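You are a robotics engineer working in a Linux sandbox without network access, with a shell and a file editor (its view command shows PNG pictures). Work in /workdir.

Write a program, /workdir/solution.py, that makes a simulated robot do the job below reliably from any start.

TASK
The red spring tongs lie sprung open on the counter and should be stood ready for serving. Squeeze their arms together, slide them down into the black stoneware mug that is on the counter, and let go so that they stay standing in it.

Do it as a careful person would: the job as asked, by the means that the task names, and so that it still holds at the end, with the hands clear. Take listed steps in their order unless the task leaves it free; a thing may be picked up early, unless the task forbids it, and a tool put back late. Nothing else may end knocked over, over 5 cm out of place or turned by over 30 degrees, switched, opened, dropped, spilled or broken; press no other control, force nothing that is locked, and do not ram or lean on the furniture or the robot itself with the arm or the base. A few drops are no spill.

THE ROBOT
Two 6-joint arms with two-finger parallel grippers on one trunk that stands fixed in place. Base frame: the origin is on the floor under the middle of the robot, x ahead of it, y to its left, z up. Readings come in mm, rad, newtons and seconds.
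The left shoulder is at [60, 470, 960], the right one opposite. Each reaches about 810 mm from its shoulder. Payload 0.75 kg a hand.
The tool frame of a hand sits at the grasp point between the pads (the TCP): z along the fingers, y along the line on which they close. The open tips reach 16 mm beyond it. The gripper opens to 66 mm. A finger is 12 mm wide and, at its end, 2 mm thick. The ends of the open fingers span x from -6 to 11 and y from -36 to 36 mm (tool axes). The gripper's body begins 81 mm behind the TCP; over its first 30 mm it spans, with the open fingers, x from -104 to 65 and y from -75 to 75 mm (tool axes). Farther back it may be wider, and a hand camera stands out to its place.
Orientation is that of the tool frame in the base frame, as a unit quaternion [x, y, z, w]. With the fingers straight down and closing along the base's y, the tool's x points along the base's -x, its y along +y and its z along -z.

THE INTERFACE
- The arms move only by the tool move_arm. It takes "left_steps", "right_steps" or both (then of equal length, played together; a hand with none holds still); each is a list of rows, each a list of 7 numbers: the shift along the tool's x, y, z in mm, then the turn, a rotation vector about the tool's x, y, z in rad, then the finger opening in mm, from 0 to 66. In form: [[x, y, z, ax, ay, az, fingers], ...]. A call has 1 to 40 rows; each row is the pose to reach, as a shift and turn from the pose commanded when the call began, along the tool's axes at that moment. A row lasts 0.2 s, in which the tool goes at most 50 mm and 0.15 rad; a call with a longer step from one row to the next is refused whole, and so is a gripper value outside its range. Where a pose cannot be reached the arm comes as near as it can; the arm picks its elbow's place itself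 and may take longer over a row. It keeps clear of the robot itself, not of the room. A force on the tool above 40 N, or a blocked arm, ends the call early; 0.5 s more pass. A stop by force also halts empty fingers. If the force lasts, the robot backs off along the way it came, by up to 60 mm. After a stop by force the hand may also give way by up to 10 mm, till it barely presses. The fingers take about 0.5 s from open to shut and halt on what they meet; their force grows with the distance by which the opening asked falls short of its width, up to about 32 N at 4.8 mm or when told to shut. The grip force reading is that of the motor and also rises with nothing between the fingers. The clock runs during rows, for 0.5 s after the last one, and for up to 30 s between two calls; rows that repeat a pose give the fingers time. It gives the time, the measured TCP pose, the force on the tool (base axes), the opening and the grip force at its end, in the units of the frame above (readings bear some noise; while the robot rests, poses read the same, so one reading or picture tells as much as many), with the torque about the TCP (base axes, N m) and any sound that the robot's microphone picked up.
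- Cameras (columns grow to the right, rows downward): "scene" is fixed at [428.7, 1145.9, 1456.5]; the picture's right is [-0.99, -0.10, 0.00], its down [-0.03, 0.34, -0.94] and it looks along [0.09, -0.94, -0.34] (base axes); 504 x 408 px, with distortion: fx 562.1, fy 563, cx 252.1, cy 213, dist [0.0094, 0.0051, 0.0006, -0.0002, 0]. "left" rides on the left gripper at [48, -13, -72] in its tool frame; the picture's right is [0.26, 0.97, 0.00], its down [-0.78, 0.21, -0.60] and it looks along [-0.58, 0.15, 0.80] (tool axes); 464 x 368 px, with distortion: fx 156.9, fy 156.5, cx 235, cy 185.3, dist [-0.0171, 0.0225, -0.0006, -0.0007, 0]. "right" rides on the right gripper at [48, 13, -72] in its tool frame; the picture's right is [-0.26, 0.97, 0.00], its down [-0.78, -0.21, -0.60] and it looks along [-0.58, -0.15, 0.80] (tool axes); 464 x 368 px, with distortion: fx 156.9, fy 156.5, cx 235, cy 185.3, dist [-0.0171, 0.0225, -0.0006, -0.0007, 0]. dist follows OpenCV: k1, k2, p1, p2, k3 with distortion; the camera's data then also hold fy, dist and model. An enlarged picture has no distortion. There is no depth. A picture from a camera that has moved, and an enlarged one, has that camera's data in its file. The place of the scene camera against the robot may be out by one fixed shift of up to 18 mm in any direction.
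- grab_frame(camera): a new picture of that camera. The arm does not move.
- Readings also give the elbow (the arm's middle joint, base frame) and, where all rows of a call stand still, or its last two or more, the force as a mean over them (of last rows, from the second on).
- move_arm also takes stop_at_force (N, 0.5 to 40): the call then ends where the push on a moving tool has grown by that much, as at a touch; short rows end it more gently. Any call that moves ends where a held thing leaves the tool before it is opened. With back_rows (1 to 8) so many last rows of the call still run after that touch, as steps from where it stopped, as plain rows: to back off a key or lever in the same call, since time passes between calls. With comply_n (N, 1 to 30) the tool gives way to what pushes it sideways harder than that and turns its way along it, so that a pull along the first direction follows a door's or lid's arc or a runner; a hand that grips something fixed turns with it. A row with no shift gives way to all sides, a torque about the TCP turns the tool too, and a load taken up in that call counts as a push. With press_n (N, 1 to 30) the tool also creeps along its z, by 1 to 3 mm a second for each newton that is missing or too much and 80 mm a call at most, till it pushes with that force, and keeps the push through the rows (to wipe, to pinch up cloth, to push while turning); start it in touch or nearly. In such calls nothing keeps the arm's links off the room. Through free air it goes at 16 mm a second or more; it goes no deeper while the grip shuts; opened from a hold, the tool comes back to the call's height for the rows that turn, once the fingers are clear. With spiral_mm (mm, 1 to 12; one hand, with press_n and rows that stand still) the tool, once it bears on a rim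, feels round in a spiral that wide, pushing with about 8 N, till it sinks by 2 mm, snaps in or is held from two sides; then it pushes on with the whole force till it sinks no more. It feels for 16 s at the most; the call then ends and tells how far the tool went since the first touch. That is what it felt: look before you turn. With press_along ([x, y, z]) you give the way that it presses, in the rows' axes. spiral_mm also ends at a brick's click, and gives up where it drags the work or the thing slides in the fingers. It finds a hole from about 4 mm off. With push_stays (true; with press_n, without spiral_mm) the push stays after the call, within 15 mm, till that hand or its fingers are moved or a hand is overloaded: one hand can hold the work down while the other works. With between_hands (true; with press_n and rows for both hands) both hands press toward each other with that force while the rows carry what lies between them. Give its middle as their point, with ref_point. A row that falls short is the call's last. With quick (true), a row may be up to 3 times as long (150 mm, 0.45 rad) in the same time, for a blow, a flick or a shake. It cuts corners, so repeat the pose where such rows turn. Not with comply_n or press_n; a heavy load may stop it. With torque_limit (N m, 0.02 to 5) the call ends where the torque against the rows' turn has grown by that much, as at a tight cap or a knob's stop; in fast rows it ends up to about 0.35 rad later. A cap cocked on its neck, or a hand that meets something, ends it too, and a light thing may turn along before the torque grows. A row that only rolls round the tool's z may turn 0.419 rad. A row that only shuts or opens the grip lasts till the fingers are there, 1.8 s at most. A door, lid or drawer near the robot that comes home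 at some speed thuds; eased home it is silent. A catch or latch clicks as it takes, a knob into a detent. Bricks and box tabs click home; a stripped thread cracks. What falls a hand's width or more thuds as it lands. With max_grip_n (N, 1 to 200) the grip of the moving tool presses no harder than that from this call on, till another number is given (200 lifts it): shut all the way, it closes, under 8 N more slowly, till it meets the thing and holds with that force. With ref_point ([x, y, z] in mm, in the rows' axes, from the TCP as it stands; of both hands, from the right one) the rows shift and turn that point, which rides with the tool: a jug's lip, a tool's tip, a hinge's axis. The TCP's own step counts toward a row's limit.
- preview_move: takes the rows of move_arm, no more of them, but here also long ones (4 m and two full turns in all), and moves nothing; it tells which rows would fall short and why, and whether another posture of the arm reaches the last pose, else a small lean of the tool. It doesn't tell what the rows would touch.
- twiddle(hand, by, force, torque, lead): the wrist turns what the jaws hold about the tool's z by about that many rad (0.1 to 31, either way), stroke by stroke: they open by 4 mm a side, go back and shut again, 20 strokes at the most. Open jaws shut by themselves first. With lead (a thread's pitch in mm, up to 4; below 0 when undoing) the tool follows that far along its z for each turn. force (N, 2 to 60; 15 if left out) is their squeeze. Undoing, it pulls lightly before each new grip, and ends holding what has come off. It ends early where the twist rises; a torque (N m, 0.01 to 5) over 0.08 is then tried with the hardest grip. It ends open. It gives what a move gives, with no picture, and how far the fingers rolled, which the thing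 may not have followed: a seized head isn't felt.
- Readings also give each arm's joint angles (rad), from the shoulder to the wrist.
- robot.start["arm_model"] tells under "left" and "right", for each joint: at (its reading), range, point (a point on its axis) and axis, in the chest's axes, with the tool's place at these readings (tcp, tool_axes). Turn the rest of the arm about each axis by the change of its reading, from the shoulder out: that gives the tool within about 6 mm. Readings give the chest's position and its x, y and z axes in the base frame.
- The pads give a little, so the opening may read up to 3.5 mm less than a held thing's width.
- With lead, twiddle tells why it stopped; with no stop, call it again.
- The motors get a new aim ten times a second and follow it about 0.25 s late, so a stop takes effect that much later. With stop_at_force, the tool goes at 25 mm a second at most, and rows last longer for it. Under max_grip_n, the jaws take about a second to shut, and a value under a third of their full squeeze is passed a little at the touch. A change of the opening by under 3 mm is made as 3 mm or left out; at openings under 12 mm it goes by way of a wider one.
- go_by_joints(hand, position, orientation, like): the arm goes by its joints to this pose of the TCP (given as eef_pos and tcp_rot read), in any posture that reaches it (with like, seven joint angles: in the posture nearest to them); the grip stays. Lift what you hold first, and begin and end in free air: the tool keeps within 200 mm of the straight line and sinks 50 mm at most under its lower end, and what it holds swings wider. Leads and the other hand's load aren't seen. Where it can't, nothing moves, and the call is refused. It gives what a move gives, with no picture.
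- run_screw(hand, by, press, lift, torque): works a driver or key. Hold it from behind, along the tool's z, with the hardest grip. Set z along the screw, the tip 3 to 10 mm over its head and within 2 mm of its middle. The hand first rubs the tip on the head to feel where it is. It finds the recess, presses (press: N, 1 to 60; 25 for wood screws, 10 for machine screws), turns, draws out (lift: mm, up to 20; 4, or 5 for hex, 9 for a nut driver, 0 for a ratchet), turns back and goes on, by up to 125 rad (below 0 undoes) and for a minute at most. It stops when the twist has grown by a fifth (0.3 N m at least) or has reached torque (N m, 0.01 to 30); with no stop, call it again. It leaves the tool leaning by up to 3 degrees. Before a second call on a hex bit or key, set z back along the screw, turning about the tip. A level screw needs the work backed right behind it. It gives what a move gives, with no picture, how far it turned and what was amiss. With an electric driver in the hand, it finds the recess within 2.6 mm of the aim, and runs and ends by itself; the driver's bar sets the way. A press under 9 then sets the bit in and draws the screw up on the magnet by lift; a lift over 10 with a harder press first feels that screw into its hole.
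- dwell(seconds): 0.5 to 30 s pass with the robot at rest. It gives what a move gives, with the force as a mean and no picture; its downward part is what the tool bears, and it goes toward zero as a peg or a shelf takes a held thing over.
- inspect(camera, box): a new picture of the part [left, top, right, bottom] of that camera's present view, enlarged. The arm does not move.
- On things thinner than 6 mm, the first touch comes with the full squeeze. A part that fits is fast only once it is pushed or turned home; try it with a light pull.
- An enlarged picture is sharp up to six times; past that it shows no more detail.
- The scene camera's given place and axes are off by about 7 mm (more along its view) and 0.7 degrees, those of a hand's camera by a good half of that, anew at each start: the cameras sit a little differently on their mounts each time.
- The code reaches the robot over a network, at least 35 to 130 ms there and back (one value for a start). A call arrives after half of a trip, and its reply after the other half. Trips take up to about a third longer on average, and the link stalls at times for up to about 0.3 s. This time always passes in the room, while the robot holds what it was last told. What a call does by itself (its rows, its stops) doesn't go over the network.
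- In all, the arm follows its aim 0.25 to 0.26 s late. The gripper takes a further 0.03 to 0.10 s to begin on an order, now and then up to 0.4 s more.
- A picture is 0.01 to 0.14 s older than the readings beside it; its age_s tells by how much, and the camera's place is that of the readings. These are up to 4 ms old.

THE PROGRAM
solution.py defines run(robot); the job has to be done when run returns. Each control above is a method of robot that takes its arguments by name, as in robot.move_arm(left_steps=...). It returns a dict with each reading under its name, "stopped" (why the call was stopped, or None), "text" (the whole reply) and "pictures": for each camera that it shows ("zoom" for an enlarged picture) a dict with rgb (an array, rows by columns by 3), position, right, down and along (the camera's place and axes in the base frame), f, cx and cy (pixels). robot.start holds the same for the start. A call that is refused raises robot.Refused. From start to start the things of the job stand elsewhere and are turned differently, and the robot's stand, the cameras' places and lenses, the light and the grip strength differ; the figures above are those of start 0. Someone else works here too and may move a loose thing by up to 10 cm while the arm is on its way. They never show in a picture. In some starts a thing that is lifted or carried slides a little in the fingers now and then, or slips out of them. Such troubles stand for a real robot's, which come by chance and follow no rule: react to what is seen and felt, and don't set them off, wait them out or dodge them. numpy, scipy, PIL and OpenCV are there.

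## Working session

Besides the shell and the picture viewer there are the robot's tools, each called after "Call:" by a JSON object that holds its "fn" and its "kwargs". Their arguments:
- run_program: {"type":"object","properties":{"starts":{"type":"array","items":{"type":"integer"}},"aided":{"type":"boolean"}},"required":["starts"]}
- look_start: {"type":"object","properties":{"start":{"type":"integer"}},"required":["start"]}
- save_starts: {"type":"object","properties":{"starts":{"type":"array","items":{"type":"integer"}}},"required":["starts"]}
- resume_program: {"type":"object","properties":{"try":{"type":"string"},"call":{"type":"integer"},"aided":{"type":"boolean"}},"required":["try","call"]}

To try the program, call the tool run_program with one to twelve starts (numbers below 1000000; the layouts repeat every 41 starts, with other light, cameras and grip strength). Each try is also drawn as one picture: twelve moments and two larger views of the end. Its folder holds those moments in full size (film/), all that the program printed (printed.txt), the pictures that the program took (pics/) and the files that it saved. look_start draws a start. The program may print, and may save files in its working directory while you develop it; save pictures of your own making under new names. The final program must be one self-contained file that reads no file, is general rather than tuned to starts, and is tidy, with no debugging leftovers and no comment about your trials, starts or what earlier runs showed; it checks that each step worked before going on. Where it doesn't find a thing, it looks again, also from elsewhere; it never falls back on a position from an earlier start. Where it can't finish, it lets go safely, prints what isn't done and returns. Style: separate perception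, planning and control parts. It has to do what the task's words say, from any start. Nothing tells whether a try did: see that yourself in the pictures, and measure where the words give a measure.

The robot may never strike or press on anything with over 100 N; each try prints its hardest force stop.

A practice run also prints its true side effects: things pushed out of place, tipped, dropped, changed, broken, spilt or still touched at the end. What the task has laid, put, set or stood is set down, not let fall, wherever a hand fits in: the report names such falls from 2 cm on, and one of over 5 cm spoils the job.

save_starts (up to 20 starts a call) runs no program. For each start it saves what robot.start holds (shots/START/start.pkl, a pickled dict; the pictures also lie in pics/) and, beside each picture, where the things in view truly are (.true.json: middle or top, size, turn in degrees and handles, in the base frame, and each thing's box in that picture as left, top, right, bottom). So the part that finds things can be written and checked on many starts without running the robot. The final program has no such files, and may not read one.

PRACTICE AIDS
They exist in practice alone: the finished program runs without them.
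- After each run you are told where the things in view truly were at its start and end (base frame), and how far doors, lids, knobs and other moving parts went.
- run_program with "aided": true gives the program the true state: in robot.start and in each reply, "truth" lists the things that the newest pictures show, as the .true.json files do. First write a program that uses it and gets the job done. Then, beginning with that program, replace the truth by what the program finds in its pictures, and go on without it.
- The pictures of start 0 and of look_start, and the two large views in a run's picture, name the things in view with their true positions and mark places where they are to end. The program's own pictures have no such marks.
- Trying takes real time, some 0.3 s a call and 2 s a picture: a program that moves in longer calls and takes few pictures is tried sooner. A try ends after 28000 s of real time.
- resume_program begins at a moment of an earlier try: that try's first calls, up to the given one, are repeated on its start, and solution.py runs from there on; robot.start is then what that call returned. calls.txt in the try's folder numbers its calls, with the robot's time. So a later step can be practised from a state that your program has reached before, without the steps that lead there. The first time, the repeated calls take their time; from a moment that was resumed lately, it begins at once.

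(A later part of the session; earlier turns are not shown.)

```bash
cd /workdir; cat src/c_plan.py src/d_control.py
```

```text
# ======================================================================================
# Planning
# ======================================================================================

# Balls (x, y, z, radius) that cover the open hand, in the tool frame, and the squeezed tongs
# with room for them to swing between the pads.
FINGER_BALLS = np.array([(2, side * y, z, r) for side in (-1, 1)
                         for y, z, r in ((35, 10, 7), (42, -15, 17), (48, -48, 26))], float)
BODY_BALLS = np.array([(0, 60, -97, 27), (0, -60, -97, 27), (0, 25, -100, 33), (0, -25, -100, 33),
                       (50, 0, -78, 20), (-93, 0, -124, 33), (-10, 0, -140, 40),
                       (-5, 0, -190, 42)], float)
HAND_BALLS = np.vstack([FINGER_BALLS, BODY_BALLS])
TONGS_BALLS = np.array([(x, 0, 0, 16) for x in np.linspace(-8, TONGS_LENGTH - 14, 8)]
                       + [(x, 0, side * z, 12) for x, z in ((5, 50), (240, 60)) for side in (-1, 1)])
HANDLE_REACH, HANDLE_TOP = 90.0, 80.0

# Free room: above what stands on the counter, before the things at its back, under the racks.
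CLEAR_Z, BACK_X, RACK_X, RACK_Z, CEILING_Z = 1025.0, 735.0, 690.0, 1240.0, 1450.0
LAYING_X = (345.0, 610.0)

HOVER = 45.0
ENTRY_HEIGHT = MUG_HEIGHT + 45
RELAY_COST = 7.0


def short_of(value, wanted, scale, least=-np.inf):
    """A cost that grows as a value falls below what is wanted, and is endless below `least`."""
    return np.where(value >= least, (np.maximum(wanted - value, 0) / scale) ** 2, np.inf)


class Kinematics:
    """An arm with a spherical wrist. Joints are signed as on the right arm; the wrist's bend
    is kept positive, so that each pose has one posture."""
    USED = [0, 1, 3, 4, 5, 6]

    def __init__(self, model, chest):
        points = np.array(model["point"], float)
        mirror = np.sign(model["axis"][0][2])
        upper, facing = points[3] - points[1], mirror * model["at"][0]
        self.shoulder = points[1] + chest
        self.upper = np.linalg.norm(upper)
        self.fore = np.linalg.norm(points[5] - points[3])
        self.hand = np.linalg.norm(model["tcp"] - points[5])
        self.crank = math.atan2(upper @ turn(2, facing)[:, 0], upper[2]) - model["at"][1]
        self.signs = np.array([mirror, 1, 1, mirror, 1, mirror])
        self.limits = np.array(model["range"], float)[self.USED]

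    def joints(self, angles):
        return np.array(angles, float)[self.USED] * self.signs

    def chain(self, q):
        """Elbow, wrist and tool pose."""
        waist = turn(2, q[..., 0])
        elbow = self.shoulder + self.upper * (waist @ turn(1, q[..., 1] + self.crank))[..., 2]
        forearm = waist @ turn(1, q[..., 1] + q[..., 2])
        wrist = elbow + self.fore * forearm[..., 2]
        axes = forearm @ turn(2, q[..., 3]) @ turn(1, q[..., 4]) @ turn(2, q[..., 5])
        return elbow, wrist, Pose(wrist + self.hand * axes[..., 2], axes)

    def forward(self, q):
        return self.chain(q)[2]

    def inverse(self, pose):
        """Joints for tool poses; out of reach, the elbow comes out straight."""
        wrist = pose.p - self.hand * pose.R[..., 2] - self.shoulder
        bend = np.arccos(np.clip(((wrist ** 2).sum(-1) - self.upper ** 2 - self.fore ** 2)
                                 / (2 * self.upper * self.fore), -1, 1))
        lean = (np.arctan2(np.hypot(wrist[..., 0], wrist[..., 1]), wrist[..., 2])
                - np.arctan2(self.fore * np.sin(bend), self.upper + self.fore * np.cos(bend)))
        waist = np.arctan2(wrist[..., 1], wrist[..., 0])
        rest = np.swapaxes(turn(2, waist) @ turn(1, lean + bend), -1, -2) @ pose.R
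        return np.stack([waist, lean - self.crank, bend + self.crank,
                         np.arctan2(rest[..., 1, 2], rest[..., 0, 2]),
                         np.arccos(np.clip(rest[..., 2, 2], -1, 1)),
                         np.arctan2(rest[..., 2, 1], -rest[..., 2, 0])], -1)

    def spare(self, q):
        """How far the joints are from their limits, and the elbow and wrist from straight."""
        return (np.minimum(q - self.limits[:, 0], self.limits[:, 1] - q).min(-1),
                q[..., 2] - self.crank, q[..., 4])

    def strain(self, q):
        limit, elbow, wrist = self.spare(q)
        return (short_of(limit, 0.3, 0.12, 0.06) + short_of(elbow, 0.85, 0.2, 0.36)
                + short_of(wrist, 0.65, 0.18, 0.28))

    def possible(self, q):
        limit, elbow, wrist = self.spare(q)
        return bool(np.all((limit > 0.01) & (elbow > 0.15) & (wrist > 0.1)))

    def balls(self, q, held=None):
        """Centres and radii of balls round the hand, the forearm and any tongs that it holds."""
        elbow, wrist, tool = self.chain(q)
        share = np.linspace(0, 0.8, 5)[:, None]
        centres = [tool.place(HAND_BALLS[:, :3]),
                   elbow[..., None, :] * (1 - share) + wrist[..., None, :] * share]
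        radii = [HAND_BALLS[:, 3], np.full(5, 38.0)]
        if held is not None:
            centres.append((tool @ held).place(TONGS_BALLS[:, :3]))
            radii.append(TONGS_BALLS[:, 3])
        return np.concatenate(centres, -2), np.concatenate(radii)


def cylinder_gap(centres, radii, foot, radius, height):
    aside = np.linalg.norm((centres - foot)[..., :2], axis=-1) - radius
    above = centres[..., 2] - foot[2] - height
    return (np.hypot(np.maximum(aside, 0), np.maximum(above, 0))
            + np.minimum(np.maximum(aside, above), 0) - radii).min(-1)


def mug_cost(centres, radii, mug, wanted):
    """Cost of coming near the mug's body, or near wherever its handle may point."""
    return (short_of(cylinder_gap(centres, radii, mug, MUG_RADIUS, MUG_HEIGHT), wanted, wanted / 2, 4)
            + short_of(cylinder_gap(centres, radii, mug, HANDLE_REACH, HANDLE_TOP), wanted / 2, 12))


def room_gaps(centres, radii):
    """Least distances of balls to the things on the counter, and to those behind and overhead."""
    x, z = centres[..., 0] + radii, centres[..., 2]
    behind = np.minimum(BACK_X - x, np.maximum(RACK_X - x, RACK_Z - z - radii))
    return (z - radii - CLEAR_Z).min(-1), np.minimum(behind, CEILING_Z - z - radii).min(-1)


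def ball_gap(centres, radii, others):
    """Least distance between two groups of balls; the first may be a whole array of groups."""
    squares = ((centres ** 2).sum(-1)[..., None] - 2 * centres @ others[0].T + (others[0] ** 2).sum(-1))
    return ((np.sqrt(np.maximum(squares, 0)) - others[1]).min(-1) - radii).min(-1)


@dataclass(frozen=True)
class Grasp:
    """A hold across both arms, `station` mm from the pivot. The fingers are pitched towards the
    tips and rolled about the tongs; a flipped hand has its camera on the tips' side."""
    station: float
    pitch: float
    roll: float
    flip: float

    def __getitem__(self, index):
        return Grasp(self.station[index], self.pitch[index], self.roll[index], self.flip[index])

    def snug(self):
        """The opening at which the fingers all but touch the open arms."""
        return 2 * (ARM_ROOT + self.station * SPREAD_OPEN + ARM_HALF_THICKNESS) / np.cos(self.roll) + 4

    def tool(self):
        """The tool's pose in the frame of the lying tongs, its tips just off the counter.
        A rolled hand keeps its lower finger the nearer to them."""
        axes = turn(0, self.roll) @ turn(1, math.pi - self.pitch) @ turn(2, self.flip)
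        tips = [(x, y, 16) for x in (-6, 11) for y in (-34, 34)]
        lowest = (tips @ axes[..., 2, :, None])[..., 0].min(-1)
        height = 6 - TONGS_HALF_HEIGHT - lowest
        return Pose(np.stack([self.station - height * np.tan(self.pitch),
                              (9 - height) * np.tan(self.roll), height], -1), axes)

    def held(self):
        """The tongs' pose in the tool frame once the pads have squared them up."""
        squared = replace(self, roll=0 * self.roll).tool()
        return squared.shifted(-5 * UP).inverse()

    def cost(self):
        body = self.held().inverse().place(BODY_BALLS[:, :3])
        over_tongs = (body[..., 2] - BODY_BALLS[:, 3] - TONGS_HALF_HEIGHT).min(-1)
        bite = TONGS_HALF_HEIGHT + SLEEVE[1][1] - self.snug() * np.abs(np.sin(self.roll))
        return (((self.station - 120) / 16) ** 2 + (self.pitch / (30 * DEG)) ** 2
                + (self.roll / (8 * DEG)) ** 2 + short_of(over_tongs, 22, 9, 3)
                + short_of(bite, 12, 3, 3.5))


@dataclass(frozen=True)
class Plan:
    """Which hand takes the tongs and how, and whether it is to pass them on."""
    hand: str
    grasp: Grasp
    relay: bool


def backed_off(tool, distance):
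    return tool.shifted(-tool.R[..., 2] * distance)


def upright(mug, bearing, lean, height):
    """Tongs with their tips `height` above the mug's foot, for a hand that points along
    `bearing`; a positive lean tips their top away from that hand."""
    axes = turn(2, bearing) @ turn(1, math.pi / 2 + lean) @ turn(0, math.pi)
    centring = turn(2, bearing)[..., 0] * (-0.35 * MUG_HEIGHT * np.tan(lean))[..., None]
    return Pose(mug + UP * height + centring - axes[..., 0] * TONGS_LENGTH, axes)


class Planner:
    """Chooses grasps, laying spots, viewpoints and ways by their cost."""

    def __init__(self, arms):
        self.arms = arms
        self.grasps = Grasp(*grid([75.0, 105.0, 120.0, 133.0, 145.0], np.arange(-45, 46, 5) * DEG,
                                  np.arange(-28, 29, 7) * DEG, [0, math.pi]))
        self.grasps = self.grasps[np.isfinite(self.grasps.cost())]

    def counter_cost(self, hand, tool, mug):
        """Cost of bringing the hand down to these tool poses at the counter."""
        arm = self.arms[hand]
        low, high = arm.inverse(tool), arm.inverse(backed_off(tool, HOVER))
        jump = np.where(np.abs(low - high).max(-1) < 0.8, 0, np.inf)
        return (np.maximum(arm.strain(low), arm.strain(high)) + jump
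                + mug_cost(tool.place(HAND_BALLS[:, :3]), HAND_BALLS[:, 3], mug, 30))

    def insertion(self, hand, held, mug, bearings=np.arange(-150, 151, 6) * DEG):
        """Least cost, bearing and lean of standing the tongs in the mug, for each hold."""
        arm = self.arms[hand]
        bearing, lean = grid(bearings, np.arange(-16, 9, 4) * DEG)
        tool = held.inverse() if held.p.ndim == 1 else held.inverse()[:, None]
        high = arm.inverse(upright(mug, bearing, lean, ENTRY_HEIGHT) @ tool)
        bottom = upright(mug, bearing, lean, MUG_FLOOR) @ tool
        low = arm.inverse(bottom)
        leaving = arm.inverse(backed_off(bottom, 70))
        jump = np.maximum(np.abs(low - high), np.abs(low - leaving)).max(-1)
        body = bottom.place(BODY_BALLS[:, :3])
        cost = (np.maximum(arm.strain(high), arm.strain(low)) + 0.3 * arm.strain(leaving)
                + short_of(-jump, -0.5, 0.3, -1.1) + ((lean - 4 * DEG) / (10 * DEG)) ** 2
                + mug_cost(body, BODY_BALLS[:, 3], mug, 20)
                + short_of((body[..., 2] - BODY_BALLS[:, 3]).min(-1), COUNTER_Z + 40, 15, COUNTER_Z + 15)
                + short_of(room_gaps(body, BODY_BALLS[:, 3])[1], 0, 15))
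        best = cost.argmin(-1)
        return cost.min(-1), bearing[best], lean[best]

    def finishing_costs(self, hand, mug):
        """The insertion's cost for each grasp; the roll makes no difference to it."""
        kinds = np.c_[self.grasps.station, self.grasps.pitch, self.grasps.flip]
        kinds, index = np.unique(kinds, axis=0, return_inverse=True)
        held = Grasp(kinds[:, 0], kinds[:, 1], np.zeros(len(kinds)), kinds[:, 2]).held()
        return self.insertion(hand, held, mug)[0][index.ravel()]

    def spots(self, mug, xs, ys, step):
        """Free places to lay the tongs, and their costs."""
        spots = lying(*grid(xs, ys, np.arange(0, 360, step) * DEG))
        corners = spots.place([(x, side * (ARM_ROOT + x * SPREAD_OPEN), 0)
                               for x in np.linspace(-10, TONGS_LENGTH, 6) for side in (-1, 1)])
        cost = (short_of(corners[..., 0].min(-1), LAYING_X[0] + 25, 20, LAYING_X[0])
                + short_of(-corners[..., 0].max(-1), 25 - LAYING_X[1], 20, -LAYING_X[1])
                + short_of(cylinder_gap(corners, 0, mug, HANDLE_REACH, HANDLE_TOP), 50, 20, 20))
        return spots[np.isfinite(cost)], cost[np.isfinite(cost)]

    def free_spots(self, mug):
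        return self.spots(mug, np.arange(380, 561, 30.0), np.arange(-240, 361, 30.0), 15)

    def relay_spots(self, taker, mug):
        """Places between the arms, each with the cost for `taker` to finish the job from there."""
        spots, cost = self.spots(mug, np.arange(380, 561, 20.0), np.arange(-180, 181, 20.0), 15)
        finish = self.finishing_costs(taker, mug) + self.grasps.cost()
        good = np.argsort(np.where(self.grasps.roll == 0, finish, np.inf))[:50]
        good = good[np.isfinite(finish[good])]
        if not len(good) or not len(cost):
            return spots[:0], cost[:0]
        taking = self.counter_cost(taker, spots[:, None] @ self.grasps[good].tool(), mug)
        cost = cost + (1.5 * taking + finish[good]).min(1)
        return spots[np.isfinite(cost)], cost[np.isfinite(cost)]

    def laying(self, hand, grasp, spots, spot_costs, mug):
        """Cost and tool pose of the best way to lay down the tongs held in this grasp."""
        if not len(spot_costs):
            return np.inf, None
        rolls = np.array([-7, 0, 7]) * DEG
        tilted = Pose(UP * np.abs(np.sin(rolls))[:, None] * 34, turn(0, rolls))
        tools = spots[:, None] @ (tilted @ replace(grasp, roll=0.0).tool())
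        cost = self.counter_cost(hand, tools, mug) + spot_costs[:, None] + (rolls / (6 * DEG)) ** 2
        best = np.unravel_index(cost.argmin(), cost.shape)
        return cost[best], tools[best]

    def plan(self, tongs, mug, joints):
        """The cheapest way to get the lying tongs into the mug from these joints, or None."""
        options = []
        for hand, arm in self.arms.items():
            tools = tongs @ self.grasps.tool()
            taking = (self.counter_cost(hand, tools, mug) + self.grasps.cost()
                      + np.abs(arm.inverse(tools) - joints[hand]).max(-1))
            if not np.isfinite(taking).any():
                continue
            direct = taking + self.finishing_costs(hand, mug)
            options.append((direct.min(), Plan(hand, self.grasps[direct.argmin()], False)))
            if direct.min() < taking.min() + RELAY_COST:
                continue
            spots, spot_costs = self.relay_spots(other_hand(hand), mug)
            for i in np.argsort(taking)[:24]:
                passing = self.laying(hand, self.grasps[i], spots, spot_costs, mug)[0]
                options.append((taking[i] + passing + RELAY_COST, Plan(hand, self.grasps[i], True)))
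        options = [option for option in options if np.isfinite(option[0])]
        return min(options, key=lambda option: option[0])[1] if options else None

    def lifted(self, hand, tool, rise, mug, held=None):
        """The tool lifted by about `rise`, and drawn in as far as the arm's reach asks."""
        arm = self.arms[hand]
        up, back = grid(rise * np.array([1, 0.8, 0.6, 0.4, 0.1]), [0, 20, 45, 75])
        shifts = up[:, None] * UP + back[:, None] * unit((arm.shoulder - tool.p) * (1, 1, 0))
        q = arm.inverse(tool.shifted(shifts[:, None] * np.linspace(0, 1, 4)[:, None]))
        jump = np.abs(np.diff(q, axis=1)).max((1, 2))
        gap = cylinder_gap(*arm.balls(q[:, 1:], held), mug, HANDLE_REACH, MUG_HEIGHT).min(1)
        cost = (np.minimum(arm.strain(q[:, -1]), 100) + short_of(-jump, -0.15, 0.1)
                + short_of(up, rise, 15) + back / 25 + short_of(gap, 10, 10))
        return tool.shifted(shifts[cost.argmin()])

    def leaving(self, hand, tool, mug):
        """Where to draw the open hand back to, in the plane in which the tongs can lean."""
        arm = self.arms[hand]
        back = unit(np.cross(UP, tool.R[:, 1]))
        back *= -np.sign(back @ tool.R[:, 2])
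        slope, length = grid(np.arange(10, 81, 10) * DEG, np.arange(60, 221, 20.0))
        shifts = length[:, None] * (np.cos(slope)[:, None] * back + np.sin(slope)[:, None] * UP)
        q = arm.inverse(tool.shifted(shifts[:, None] * np.linspace(0, 1, 7)[:, None]))
        jump = np.abs(np.diff(q, axis=1)).max((1, 2))
        centres, radii = arm.balls(q[:, -1])
        cost = (np.minimum(arm.strain(q[:, 1:]).max(1), 100) + short_of(-jump, -0.2, 0.1)
                + short_of(ball_gap(centres, radii, standing_room(mug)), 10, 8)
                + short_of(room_gaps(centres, radii)[1], 0, 15) + length / 100
                + ((slope - 25 * DEG) / (30 * DEG)) ** 2)
        return tool.shifted(shifts[cost.argmin()])

    def viewpoint(self, hand, targets, distance, slope, bearings, others, unlike=None):
        """Joints that show the targets clear of the fingers and of `others`, or None.

        The camera looks down on the first target by about `slope`, along one of the bearings if
        it can, and across the direction `unlike` if one is given."""
        arm = self.arms[hand]
        bearing, dip, far = grid(np.arange(-180, 180, 6) * DEG, slope + np.arange(-12, 25, 12) * DEG,
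                                 distance * np.array([0.85, 1, 1.2, 1.45, 1.75]))
        sight = turn(2, bearing) @ turn(1, math.pi / 2 + dip)
        axes = sight @ turn(1, 14 * DEG) @ turn(0, -6 * DEG * arm.signs[0])
        eyes = targets[0] - sight[..., 2] * far[:, None]
        q = arm.inverse(Pose(eyes - axes @ HAND_CAMERA, axes))
        centres, radii = arm.balls(q)
        low, behind = room_gaps(centres, radii)
        swing = np.abs(wrapped(bearing[:, None] - bearings)).min(1)
        share = np.linspace(0.3, 1, 8)[:, None]
        in_sight = targets[:, None] * (1 - share) + eyes[:, None, None] * share
        cost = (arm.strain(q) + (swing / (30 * DEG)) ** 2 + ((dip - slope) / (14 * DEG)) ** 2
                + 6 * np.abs(far / distance - 1) + short_of(low, 30, 15, 0) + short_of(behind, 30, 15, 0)
                + short_of(ball_gap(centres, radii, others), 80, 20, 35)
                + short_of(ball_gap(in_sight, np.zeros(8), others), 30, 15).sum(1))
        if unlike is not None:
            cost += short_of(np.linalg.norm(np.cross(sight[..., 2], unlike), axis=1), 0.65, 0.08, 0.25)
        return q[cost.argmin()] if np.isfinite(cost.min()) else None

    def parking(self, hand, camera):
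        """Joints that fold the arm back from the counter, out of the fixed camera's sight."""
        arm = self.arms[hand]
        outward, reach = grid(np.array([-15, 0, 20, 45]) * DEG, [240.0, 300.0])
        waist = turn(2, -arm.signs[0] * outward)
        q = arm.inverse(Pose(arm.shoulder + waist[..., 0] * reach[:, None] + 220 * UP,
                             waist @ turn(1, 160 * DEG)))
        share = np.linspace(0, 1, 20)[:, None]
        sight = camera + share * (np.r_[np.mean(SEARCH_X), 0, COUNTER_Z] - camera)
        gap = ball_gap(*arm.balls(q), (sight, 45 + 200 * share[:, 0]))
        return q[(short_of(gap, 60, 40) + np.abs(outward) + reach / 300).argmin()]

    def way_cost(self, hand, ways, held, mug, others):
        arm = self.arms[hand]
        centres, radii = arm.balls(ways, held)
        low, behind = room_gaps(centres, radii)
        limit, elbow, wrist = arm.spare(ways)
        tool = arm.forward(ways)
        cost = (short_of(low, 10, 15) + short_of(low, COUNTER_Z + 40 - CLEAR_Z, 3) + short_of(behind, 10, 10)
                + short_of(ball_gap(centres, radii, others), 60, 8)
                + short_of(limit, 0.1, 0.01) + short_of(elbow, 0.5, 0.05) + short_of(wrist, 0.35, 0.03)
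                + short_of(np.linalg.norm((tool.p - arm.shoulder)[..., :2], axis=-1), 230, 15))
        if mug is not None:
            cost += short_of(cylinder_gap(centres, radii, mug, HANDLE_REACH, MUG_HEIGHT), 30, 5)
        if held is not None:
            cost += short_of(tool.p[..., 0], LAYING_X[0] + 90, 30)
        length = np.linalg.norm(np.diff(tool.p, axis=1), axis=-1).sum(1)
        return cost.mean(1) + length / 300 + 5 * (np.diff(ways, axis=1) ** 2).sum((1, 2))

    def way(self, hand, start, goal, held, mug, others):
        """Joint waypoints from start to goal, bent by a random search to keep clear of things."""
        t = np.linspace(0, 1, 25)[:, None]
        shapes = np.hstack([np.sin(k * math.pi * t) for k in (1, 2, 3)])
        straight = start + (goal - start) * t
        bend = np.zeros((3, 6))
        scatter = np.outer([1, 0.5, 0.25], [0.2, 0.25, 0.3, 0.3, 0.25, 0.3])
        random = np.random.default_rng(0)
        for _ in range(12):
            bends = np.concatenate([[bend], bend + scatter * random.normal(size=(120, 3, 6))])
            order = self.way_cost(hand, straight + shapes @ bends, held, mug, others).argsort()
            bend, scatter = bends[order[:14]].mean(0), 0.3 * scatter + 0.7 * bends[order[:14]].std(0)
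        return straight + shapes @ bends[order[0]]


def standing_room(mug):
    """Balls round all the room that tongs standing in the mug may take."""
    heights = np.array([90, 140, 190, 230.0])
    return mug + heights[:, None] * UP, 18 + heights * 0.42


def joined(*groups):
    """Several groups of balls as one."""
    return tuple(np.concatenate(parts) for parts in zip(*groups))


def other_hand(hand):
    return "right" if hand == "left" else "left"


# ======================================================================================
# Control
# ======================================================================================

HANDS = ("left", "right")
OPEN = 66.0
SQUEEZED = (6.0, 22.0)
# A joint trails its command by its play, and hangs below it by its sag.
PLAY = np.array([3, 15, 7, 3.5, 4.5, 3]) * 1e-3
SAG = np.array([0, 20, 9, 0, 1, 0]) * 1e-3


class Setback(Exception):
    """A step did not work out; the job goes on from a fresh look."""


class Rig:
    """The robot with its latest readings, its arms and its cameras."""

    def __init__(self, robot):
        self.robot, self.reading = robot, robot.start
        self.arms = {hand: Arm(self, hand, robot.start["arm_model"][hand]) for hand in HANDS}
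        self.cameras = {name: Camera(picture) for name, picture in robot.start["pictures"].items()}
        for hand, arm in self.arms.items():
            self.cameras[hand] = self.cameras[hand].moved(arm.tool.inverse())

    def move(self, hand, rows, **options):
        """Play rows; gives the reason if they were stopped."""
        try:
            self.reading = self.robot.move_arm(**{hand + "_steps": rows}, **options)
        except self.robot.Refused as refusal:
            raise Setback(f"a move was refused ({refusal})") from refusal
        return self.reading["stopped"]

    def look(self, name, around=None, margin=0.0):
        """A new picture; given points, an enlarged one of them and `margin` mm round them."""
        camera, fingers = self.cameras[name], []
        if name in self.arms:
            camera, fingers = camera.moved(self.arms[name].tool), self.arms[name].fingers()
        box = None if around is None else camera.box(np.asarray(around), margin)
        if box is None:
            return View(self.robot.grab_frame(camera=name)["pictures"][name], fingers)
        return View(self.robot.inspect(camera=name, box=box)["pictures"]["zoom"], fingers)


class Arm:
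    """Moves one arm along paths of joints, leading each joint by its play and sag."""

    def __init__(self, rig, hand, model):
        self.rig, self.hand = rig, hand
        self.kinematics = Kinematics(model, np.array(rig.reading["chest position"], float))
        self.lead = np.zeros(6)
        self.opening = OPEN
        self.held = None

    @property
    def joints(self):
        return self.kinematics.joints(self.rig.reading[self.hand + "_joint angles"])

    @property
    def tool(self):
        return Pose(np.array(self.rig.reading[self.hand + "_eef_pos"], float),
                    Rotation.from_quat(self.rig.reading[self.hand + "_tcp_rot"]).as_matrix())

    @property
    def gap(self):
        return self.rig.reading[self.hand + "_finger_gap"]

    @property
    def squeezing(self):
        return SQUEEZED[0] < self.gap < SQUEEZED[1]

    def fingers(self):
        return [self.tool.place((FINGER + (0, self.gap / 2, 0)) * (1, side, 1)) for side in (-1, 1)]

    def balls(self):
        return self.kinematics.balls(self.joints, self.held)

    def follow(self, path, pace=25.0):
        """Go through joint waypoints at `pace` mm a row. Friction alone can cause a force stop,
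        so the first one is answered by going on more slowly."""
        for pace in (pace, pace / 2):
            stopped = self._play(path, pace)
            if self.held is not None and not self.squeezing:
                raise Setback("the tongs slipped out of the fingers")
            if not stopped:
                return
            path = path[np.abs(path - self.joints).max(1).argmin():]
        raise Setback(f"the {self.hand} arm was stopped ({stopped})")

    def line(self, goal, pace=25.0):
        """Go straight to a tool pose."""
        start = self.tool
        spin = rotation_vector(start.R.T @ goal.R)
        count = int(max(np.linalg.norm(goal.p - start.p) / 10, np.linalg.norm(spin) / 0.05)) + 1
        share = np.linspace(0, 1, count + 1)[1:, None]
        path = self.kinematics.inverse(Pose(start.p + share * (goal.p - start.p),
                                            start.R @ rotation(share * spin)))
        if np.abs(np.diff(np.vstack([self.joints, path]), axis=0)).max() > 1:
            raise Setback(f"the {self.hand} arm has no straight way there")
        self.follow(path, pace)

    def touch_down(self):
        """Creep straight down until the hand or what it holds bears lightly on something."""
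        self.rig.move(self.hand, [[0.0] * 6 + [self.opening]] * 12,
                      press_n=4, press_along=(-UP @ self.tool.R).tolist())

    def grip(self, opening, rows=1):
        """Open or shut the fingers evenly over so many rows, going on after any stop."""
        self.opening = opening
        for _ in range(3):
            openings = np.r_[np.linspace(self.gap, opening, rows + 1)[1:], opening, opening]
            if not self.rig.move(self.hand, [[0.0] * 6 + [o] for o in openings.clip(0, OPEN).tolist()]):
                return

    def _commands(self, path):
        """The joints to command now and all along a path, in fine steps."""
        corners = np.vstack([self.joints, path])
        commands = [corners[0] + self.lead - SAG]
        for a, b in zip(corners, corners[1:]):
            count = int(np.abs(b - a).max() / 0.01) + 1
            for i in range(1, count + 1):
                self.lead = np.clip(self.lead + 3 * (b - a) / count, -PLAY, PLAY)
                commands.append(a + (b - a) * i / count + self.lead - SAG)
        return np.array(commands)

    def _play(self, path, pace):
        commands = self._commands(path)
        poses = self.kinematics.forward(commands)
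        steps = poses[:-1].inverse() @ poses[1:]
        rows = np.maximum(np.linalg.norm(steps.p, axis=1), 330 * np.linalg.norm(
            rotation_vector(steps.R), axis=1)) / pace
        rows = np.r_[0, np.cumsum(rows + 1e-6)]
        marks = np.r_[np.linspace(0, rows[-1], math.ceil(rows[-1]) + 1), rows[-1], rows[-1]]
        poses = self.kinematics.forward(np.stack([np.interp(marks, rows, c) for c in commands.T], 1))
        for first in range(0, len(marks) - 1, 40):
            steps = poses[first].inverse() @ poses[first + 1:first + 41]
            stopped = self.rig.move(self.hand, np.c_[
                steps.p, rotation_vector(steps.R), np.full(len(steps.p), self.opening)].tolist())
            if stopped:
                return stopped
        return None
```

```bash
cd /workdir; cat src/e_job.py; cat dev/footer.py; cat build.sh
```

```text
# ======================================================================================
# The job
# ======================================================================================

ROUNDS = 10
SURVEY = ((520, 170), (520, -120), (520, 380), (520, -330), (700, 50))
# How far the held tongs may be off (shift, swing between the pads, tilt across them): when they
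# come to the mug, and after one step down.
UNSEEN = np.array([30, 30, 15, 20 * DEG, 5 * DEG])
FOLLOWED = np.array([4, 4, 4, 2 * DEG, 1.5 * DEG])
MISFIT = 25.0
DESCENT = (ENTRY_HEIGHT, MUG_HEIGHT + 14, MUG_HEIGHT - 24, MUG_FLOOR - 3)


class Unfinished(Exception):
    """The job cannot be done."""


def ends_of(tongs):
    return tongs.place([(-20, 0, 0), (TONGS_LENGTH, 0, 0)])


class Job:
    def __init__(self, robot):
        self.rig = Rig(robot)
        self.arms = self.rig.arms
        self.planner = Planner({hand: arm.kinematics for hand, arm in self.arms.items()})
        self.mug = None
        self.grasp = self.taken_at = None
        self.at_mug = self.misled = False

    def do(self):
        for number in range(ROUNDS):
            try:
                if number > 0:
                    self.clear_hands()
                if self.round():
                    return
            except Setback as setback:
                print(f"Starting over: {setback}.")
        raise Unfinished("no attempt succeeded")

    def round(self):
        """Take the tongs and either pass them on or stand them in the mug; True when they stand."""
        self.locate_mug()
        if self.at_mug and self.stands():
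            return True
        self.at_mug = False
        plan = self.pick(self.locate_tongs())
        arm = self.arms[plan.hand]
        if plan.relay:
            self.lay_down(arm)
            return False
        self.stand(arm)
        return self.stands()

    # ---- Getting about

    def other(self, arm):
        return self.arms[other_hand(arm.hand)]

    def obstacles(self, arm):
        groups = [self.other(arm).balls(), ([self.rig.cameras["scene"].eye], [30.0])]
        if self.at_mug and arm.held is None and self.other(arm).held is None:
            groups.append(standing_room(self.mug))
        return joined(*groups)

    def travel(self, arm, joints):
        if np.abs(joints - arm.joints).max() > 0.05:
            arm.follow(self.planner.way(arm.hand, arm.joints, joints, arm.held, self.mug,
                                        self.obstacles(arm)))

    def travel_over(self, arm, tool):
        """Travel to well above a tool pose at the counter."""
        above = self.planner.lifted(arm.hand, backed_off(tool, HOVER), 75, self.mug, arm.held)
        self.travel(arm, arm.kinematics.inverse(above))

    def rise(self, arm):
        if arm.tool.p[2] < CLEAR_Z:
            arm.line(self.planner.lifted(arm.hand, arm.tool, COUNTER_Z + 125 - arm.tool.p[2],
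                                         self.mug, arm.held))

    def park(self, arm):
        self.travel(arm, self.planner.parking(arm.hand, self.rig.cameras["scene"].eye))

    def aim(self, arm, targets, distance, slope, bearings=None, unlike=None):
        """Turn a hand's camera on the targets; False if the arm has no place to do so from."""
        if bearings is None:
            towards = targets[0] - arm.kinematics.shoulder
            bearings = np.array([math.atan2(towards[1], towards[0])])
        joints = self.planner.viewpoint(arm.hand, targets, distance, slope, bearings,
                                        self.obstacles(arm), unlike)
        if joints is not None:
            self.travel(arm, joints)
        return joints is not None

    # ---- Finding things

    def cameras(self, hint=None, from_here=True):
        """Camera after camera to look with: first from where they are, then from elsewhere."""
        if from_here:
            yield from ("scene", *HANDS)
        for x, y in SURVEY if hint is None else (hint[:2], *SURVEY):
            for hand in HANDS if y > 0 else HANDS[::-1]:
                arm = self.arms[hand]
                if arm.held is None:
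                    if self.other(arm).held is None:
                        self.park(self.other(arm))
                    if self.aim(arm, np.array([[x, y, COUNTER_Z + 40]]), 350, 50 * DEG):
                        yield from (hand, "scene")
                        break

    def locate_mug(self):
        """Look until two views from different places agree on the mug, or one bears out where it was."""
        found = [] if self.mug is None else [(self.mug, self.mug)]
        for name in self.cameras(self.mug):
            view = self.rig.look(name)
            seen = find_mug(view)
            if MUG_HINT < seen.match < MUG_SURE:
                seen = find_mug(self.rig.look(name, [seen.pose.p + UP * 45], 110), seen.pose.p, 50)
            if seen.match < MUG_SEEN:
                continue
            place = np.r_[seen.pose.p[:2], COUNTER_Z]
            for earlier, eye in found:
                if np.linalg.norm(place - earlier) < 55 and np.linalg.norm(view.eye - eye) > 100:
                    nearer = np.linalg.norm(view.eye - place) < np.linalg.norm(eye - earlier)
                    self.mug = place if nearer else earlier
                    return
            found.append((place, view.eye))
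        raise Unfinished("the mug was not found")

    def locate_tongs(self):
        for name in self.cameras(from_here=not self.misled):
            seen = find_lying_tongs(self.rig.look(name))
            if TONGS_HINT < seen.match < TONGS_SURE:
                seen = find_lying_tongs(self.rig.look(name, ends_of(seen.pose), 70))
            if seen.match > TONGS_SEEN:
                return lying(*seen.pose.along(TONGS_LENGTH / 2)[:2], heading_of(seen.pose))
        raise Unfinished("the tongs were not found lying on the counter")

    def stands(self):
        """Whether a camera shows the tongs standing in the mug."""
        around = self.mug + np.outer([0, TONGS_LENGTH], UP)
        for name in islice(self.cameras(self.mug), 5):
            view = self.rig.look(name, around, 100)
            mug = find_mug(view, self.mug, 100)
            if mug.match > MUG_HINT and find_standing_tongs(view, mug.pose).match > TONGS_SEEN:
                return True
        return False

    # ---- Taking the tongs and laying them down

    def plan(self, tongs):
        plan = self.planner.plan(tongs, self.mug, {hand: arm.joints for hand, arm in self.arms.items()})
        if plan is None:
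            raise Unfinished("no arm reaches both the tongs and the mug")
        return plan

    def approach(self, tongs):
        """Bring a hand over the tongs until its own camera's view bears out the plan."""
        plan = self.plan(tongs)
        for _ in range(4):
            arm = self.arms[plan.hand]
            self.park(self.other(arm))
            aimed = tongs @ plan.grasp.tool()
            self.travel_over(arm, aimed)
            seen = find_lying_tongs(self.rig.look(plan.hand))
            self.misled = seen.match < TONGS_SEEN
            if self.misled:
                raise Setback("the tongs were not under the hand")
            tongs, plan = seen.pose, self.plan(seen.pose)
            change = aimed.inverse() @ tongs @ plan.grasp.tool()
            if (plan.hand == arm.hand and np.linalg.norm(change.p) < 40
                    and np.linalg.norm(rotation_vector(change.R)) < 20 * DEG):
                return plan, tongs
        raise Setback("no steady view of the tongs")

    def pick(self, tongs):
        """Lower the open fingers round both arms, looking on the way, then squeeze and lift."""
        plan, tongs = self.approach(tongs)
        arm, heights = self.arms[plan.hand], [HOVER, 22, 0]
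        for _ in range(9):
            wanted = backed_off(plan.grasp.tool(), heights[0])
            arm.line(tongs @ wanted, pace=15)
            seen = track_lying_tongs(self.rig.look(plan.hand), tongs)
            if seen.match < TONGS_SEEN:
                raise Setback("the tongs moved away from under the hand")
            tongs = seen.pose
            miss = (tongs.inverse() @ arm.tool).p - wanted.p
            if (np.abs(miss) < (14, 5, 7 + heights[0] / 4)).all():
                heights.pop(0)
            if not heights:
                break
        else:
            raise Setback("the fingers did not settle round the tongs")
        arm.grip(plan.grasp.snug())
        arm.touch_down()
        arm.grip(0)
        if not arm.squeezing:
            raise Setback("the fingers did not close on both arms of the tongs")
        self.grasp, self.taken_at, arm.held = plan.grasp, arm.tool, plan.grasp.held()
        self.rise(arm)
        return plan

    def laying_pose(self, arm):
        """Where the other hand can take the tongs, or else any free spot, or else where they lay."""
        for spots, costs in (self.planner.relay_spots(other_hand(arm.hand), self.mug),
                             self.planner.free_spots(self.mug)):
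            cost, tool = self.planner.laying(arm.hand, self.grasp, spots, costs, self.mug)
            if np.isfinite(cost):
                return tool
        return self.taken_at

    def lay_down(self, arm):
        self.draw_out(arm)
        self.at_mug = False
        self.park(self.other(arm))
        tool = self.laying_pose(arm)
        self.travel_over(arm, tool)
        arm.line(backed_off(tool, HOVER))
        arm.line(tool.shifted(8 * UP), pace=10)
        arm.touch_down()
        self.let_go(arm)

    def let_go(self, arm):
        """Open the fingers slowly and draw the hand clear of what was between them."""
        arm.held = None
        arm.grip(OPEN, rows=10)
        if arm.gap < OPEN - 10:
            raise Setback("the fingers did not open")
        if self.at_mug:
            arm.line(self.planner.leaving(arm.hand, arm.tool, self.mug), pace=15)
        elif arm.tool.p[2] < COUNTER_Z + HOVER:
            arm.line(backed_off(arm.tool, HOVER))

    def clear_hands(self):
        """Put down whatever is held and fold both arms back."""
        for arm in self.arms.values():
            if arm.held is not None and arm.squeezing:
                self.lay_down(arm)
            elif arm.opening < OPEN or arm.gap < OPEN - 10:
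                self.let_go(arm)
            self.rise(arm)
        for arm in self.arms.values():
            self.park(arm)

    # ---- Standing them in the mug

    def stand(self, arm):
        """Lower the squeezed tongs onto the mug's floor, let go and take the hand away."""
        watcher = self.other(arm)
        for _ in range(5):
            bearing, held = self.hold_over_mug(arm), arm.held
            if not self.size_up(arm, watcher, bearing):
                self.locate_mug()
            elif held.R[:, 0] @ arm.held.R[:, 0] > math.cos(14 * DEG):
                if self.lower(arm, watcher, bearing):
                    self.let_go(arm)
                    self.park(arm)
                    return
                self.draw_out(arm)
        raise Setback("the tips could not be brought into the mug")

    def hold_over_mug(self, arm):
        """Bring the tongs upright over the mug; gives the hand's bearing."""
        cost, bearing, lean = self.planner.insertion(arm.hand, arm.held, self.mug)
        if not np.isfinite(cost):
            raise Setback("this hand does not reach the mug")
        self.park(self.other(arm))
        entry = upright(self.mug, bearing, lean, ENTRY_HEIGHT)
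        self.travel(arm, arm.kinematics.inverse(entry @ arm.held.inverse()))
        self.at_mug = True
        return bearing

    def over_mug(self, arm):
        """The held tongs in the mug's frame, as the readings have them."""
        return (arm.tool @ arm.held).shifted(-self.mug)

    def adopt(self, arm, tongs):
        """Set the mug's place and the hold so that the readings agree with what was seen."""
        pinch = self.grasp.station
        self.mug = np.r_[((arm.tool @ arm.held).along(pinch) - tongs.along(pinch))[:2], COUNTER_Z]
        arm.held = arm.tool.inverse() @ tongs.shifted(self.mug)

    def watch(self, camera):
        return self.rig.look(camera, self.mug + np.outer([20, ENTRY_HEIGHT + 220], UP), 95)

    def glimpse(self, arm, camera, tongs=None):
        """See the held tongs against the mug, near `tongs` in its frame if that much is known."""
        view = self.watch(camera)
        mug = find_mug(view, self.mug, 130)
        if mug.match < MUG_SEEN:
            return None
        if tongs is None:
            seen = find_held_tongs(view, arm.tool @ arm.held, 60, 48 * DEG)
        else:
            seen = find_held_tongs(view, mug.pose @ tongs, 36, 12 * DEG)
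        return Glimpse.of(view, mug.pose, seen.pose) if seen.match > HELD_SEEN else None

    def size_up(self, arm, watcher, bearing):
        """See the tongs against the mug from two sides; the watcher ends at the better one."""
        targets = self.mug + np.outer([150, 260, 370], UP)
        sides = bearing + np.array([-90, 90]) * DEG
        self.aim(watcher, targets, 320, 32 * DEG, sides)
        first, post = self.glimpse(arm, watcher.hand), watcher.joints
        if first is None:
            return False
        guess = self.over_mug(arm)
        tongs, _ = corrected(guess, self.grasp.station, UNSEEN, [first])
        moved = self.aim(watcher, targets, 320, 32 * DEG, sides, unit(UP * 150 - first.eye))
        for camera in (watcher.hand, "scene") if moved else ("scene",):
            second = self.glimpse(arm, camera, tongs)
            if second is not None:
                both, misfit = corrected(guess, self.grasp.station, UNSEEN, [first, second])
                if misfit < 2 * MISFIT:
                    tongs = both
                    break
        self.adopt(arm, tongs)
        self.travel(watcher, post)
        return True

    def lower(self, arm, watcher, bearing):
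        """Go down step by step while the tips stay over the mug's middle and the mug stays put."""
        cost, bearing, lean = self.planner.insertion(arm.hand, arm.held, self.mug,
                                                     bearing + np.arange(-12, 13, 6) * DEG)
        if not np.isfinite(cost):
            return False
        heights, mug = list(DESCENT), None
        for _ in range(9):
            wanted = upright(np.zeros(3), bearing, lean, heights[0])
            arm.line(wanted.shifted(self.mug) @ arm.held.inverse(), pace=12)
            view = self.watch(watcher.hand)
            mug = mug or find_mug(view, self.mug, 100)
            if mug.match < MUG_SEEN or not mug_stays(view, mug):
                return False
            if heights[0] < MUG_HEIGHT:
                view.block_mug(mug.pose)
            seen = find_held_tongs(view, mug.pose @ self.over_mug(arm), 18, 6 * DEG)
            if seen.match < HELD_SEEN:
                return False
            tongs, misfit = corrected(self.over_mug(arm), self.grasp.station, FOLLOWED,
                                      [Glimpse.of(view, mug.pose, seen.pose)])
            if misfit > MISFIT:
                return False
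            self.adopt(arm, tongs)
            miss = tongs.along(TONGS_LENGTH) - wanted.along(TONGS_LENGTH)
            if np.linalg.norm(miss[:2]) < 10 and miss[2] < 14:
                heights.pop(0)
            if not heights:
                return True
        return False

    def draw_out(self, arm):
        """Lift tongs that are held at the mug until their tips are well above its rim."""
        rise = ENTRY_HEIGHT - self.over_mug(arm).along(TONGS_LENGTH)[2]
        if self.at_mug and rise > 10:
            arm.line(arm.tool.shifted(rise * UP), pace=15)


def run(robot):
    job = Job(robot)
    try:
        job.do()
        print("Done: the tongs stand in the mug.")
    except Unfinished as reason:
        print(f"Not done: the tongs do not stand in the mug, because {reason}.")
    for _ in range(3):
        try:
            return job.clear_hands()
        except Setback as setback:
            print(f"The hands are not yet clear: {setback}.")


# ---------------- dev only ----------------
import pickle, time, traceback
_LOG=[]; _EV=[]
class _Proxy:
    def __init__(s,r): s._r=r; s.start=r.start; s.Refused=r.Refused; _LOG.append(('start',{},r.start))
    def __getattr__(s,n):
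        def f(**k):
            o=getattr(s._r,n)(**k); _LOG.append((n,k,o))
            if o.get('stopped'): _say('STOP',o['stopped'][:150])
            return o
        return f
def _say(*a): _EV.append(' '.join([f'[{len(_LOG)-1}]']+[str(x) for x in a]))
def _truth():
    T={}
    for n,k,o in _LOG:
        for t in o.get('truth',[]) or []: T[t['name']]=t
    return T
def _wrap(name):
    fn=globals()[name]
    def g(view,*a):
        t0=time.process_time(); r=fn(view,*a); T=_truth(); e=''
        _LOG[-1][2].setdefault('fits',[]).append((name,[(x.p,x.R) if isinstance(x,Pose) else x for x in a],None if r.pose is None else (r.pose.p,r.pose.R),r.match,r.spread))
        if r.pose is not None:
            if 'mug' in name:
                e=f'{r.pose.p.round()} lean {np.round(r.pose.R[:2,2]/DEG)}'
                if 'fat mug' in T: e+=f" err {(r.pose.p-T['fat mug']['top']+[0,0,4]).round()}"
            else:
                e=f'{r.pose.along(93.5).round()} dir {r.pose.R[:,0].round(2)} sp {r.spread:.3f}'
                if 'handles' in T.get('tongs',{}): e+=f" err {(r.pose.along(93.5)-T['tongs']['handles'][0]).round()}"
        _say(name,_LOG[-1][1].get('camera'),_LOG[-1][0][:4],f'{r.match:.2f}',e,f'{time.process_time()-t0:.1f}s')
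        return r
    globals()[name]=g
for _n in ('find_mug','find_lying_tongs','track_lying_tongs','find_held_tongs','find_standing_tongs'): _wrap(_n)
def _wrapm(cls,name,fmt):
    fn=getattr(cls,name)
    def g(s,*a,**k):
        r=fn(s,*a,**k); _say(name,fmt(s,r,*a,**k)); return r
    setattr(cls,name,g)
_wrapm(Job,'plan',lambda s,p,*a:f'{p.hand} s{p.grasp.station:.0f} p{p.grasp.pitch/DEG:.0f} r{p.grasp.roll/DEG:.0f} f{p.grasp.flip/3:.0f} relay {p.relay}')
_wrapm(Arm,'follow',lambda s,r,path,*a,**k:f"{s.hand} {s.tool.p.round()} err {(s.tool.p-s.kinematics.forward(path[-1]).p).round(1)} q {s.joints.round(1)} F{np.linalg.norm(s.rig.reading[s.hand+'_force']):.0f} gap {s.gap} t{s.rig.reading['clock']}")
_wrapm(Arm,'grip',lambda s,r,*a,**k:f"{s.hand} gap {s.gap} {s.rig.reading[s.hand+'_gripper_force']}")
def _true_foot():
    T=_truth()
    return f"true foot {T['tongs']['foot_top_z'][0]-920} tilt {T['tongs']['tilt']}" if 'tongs' in T else ''
_corrected=corrected
def corrected(t,st,sg,g):
    r=_corrected(t,st,sg,g); _say('corrected',f"tips {t.along(260).round()} -> {r[0].along(260).round()} spin {(rotation_vector(t.R.T@r[0].R)/DEG).round()} misfit {r[1]:.1f} from {[x.tongs.along(260).round().tolist() for x in g]} {_true_foot()}"); return r
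_stays=mug_stays
def mug_stays(v,b):
    st,m=fit_outline(v, MugModel(b.pose), np.array([1, 1, 1, 0.2 * DEG, 0.2 * DEG]), (2, 2))
    r=_stays(v,b); _say('stays',r,f'{m:.2f}/{b.match:.2f}',st[:3].round(1)); _LOG[-1][2].setdefault('fits',[]).append(('mug_stays',[],(b.pose.p,b.pose.R),m,0)); return r
_wrapm(Arm,'touch_down',lambda s,r:f"{s.tool.p.round()} F{np.round(s.rig.reading[s.hand+'_force'])} t{s.rig.reading['clock']}")
_wrapm(Job,'lower',lambda s,r,arm,*a,**k:f"{r} tips {((arm.tool@arm.held).along(260)-s.mug).round()}")
_run=run
def run(robot):
    try: _run(_Proxy(robot))
    except Exception: _say(traceback.format_exc()); print(traceback.format_exc()[-600:])
    finally:
        open('events.txt','w').write('\n'.join(_EV)+'\n')
        pickle.dump(_LOG,open('log.pkl','wb'))
#!/bin/bash
cd /workdir
python3 - "$1" <<'P'
import sys,glob
t='\n\n'.join(open(f).read().rstrip('\n')+'\n' for f in sorted(glob.glob('src/?_*.py')))
open('dev/prog.py','w').write(t)
open('solution.py','w').write(t if sys.argv[1]=='final' else t+open('dev/footer.py').read())
P
python3 -c "import ast;ast.parse(open('/workdir/solution.py').read())" && wc -l solution.py
```

```bash
cd /workdir; ./build.sh dev; ls; ls runs 2>/dev/null | tail -5
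```

```text
1627 solution.py
build.sh
dev
m.png
m2.png
pics
runs
sheet0.png
sheet1.png
sheet2.png
shots
solution.py
src
src_bak2
start0
tools_sheet.py
011_start10
011_start11
011_start5
011_start8
011_start9
```

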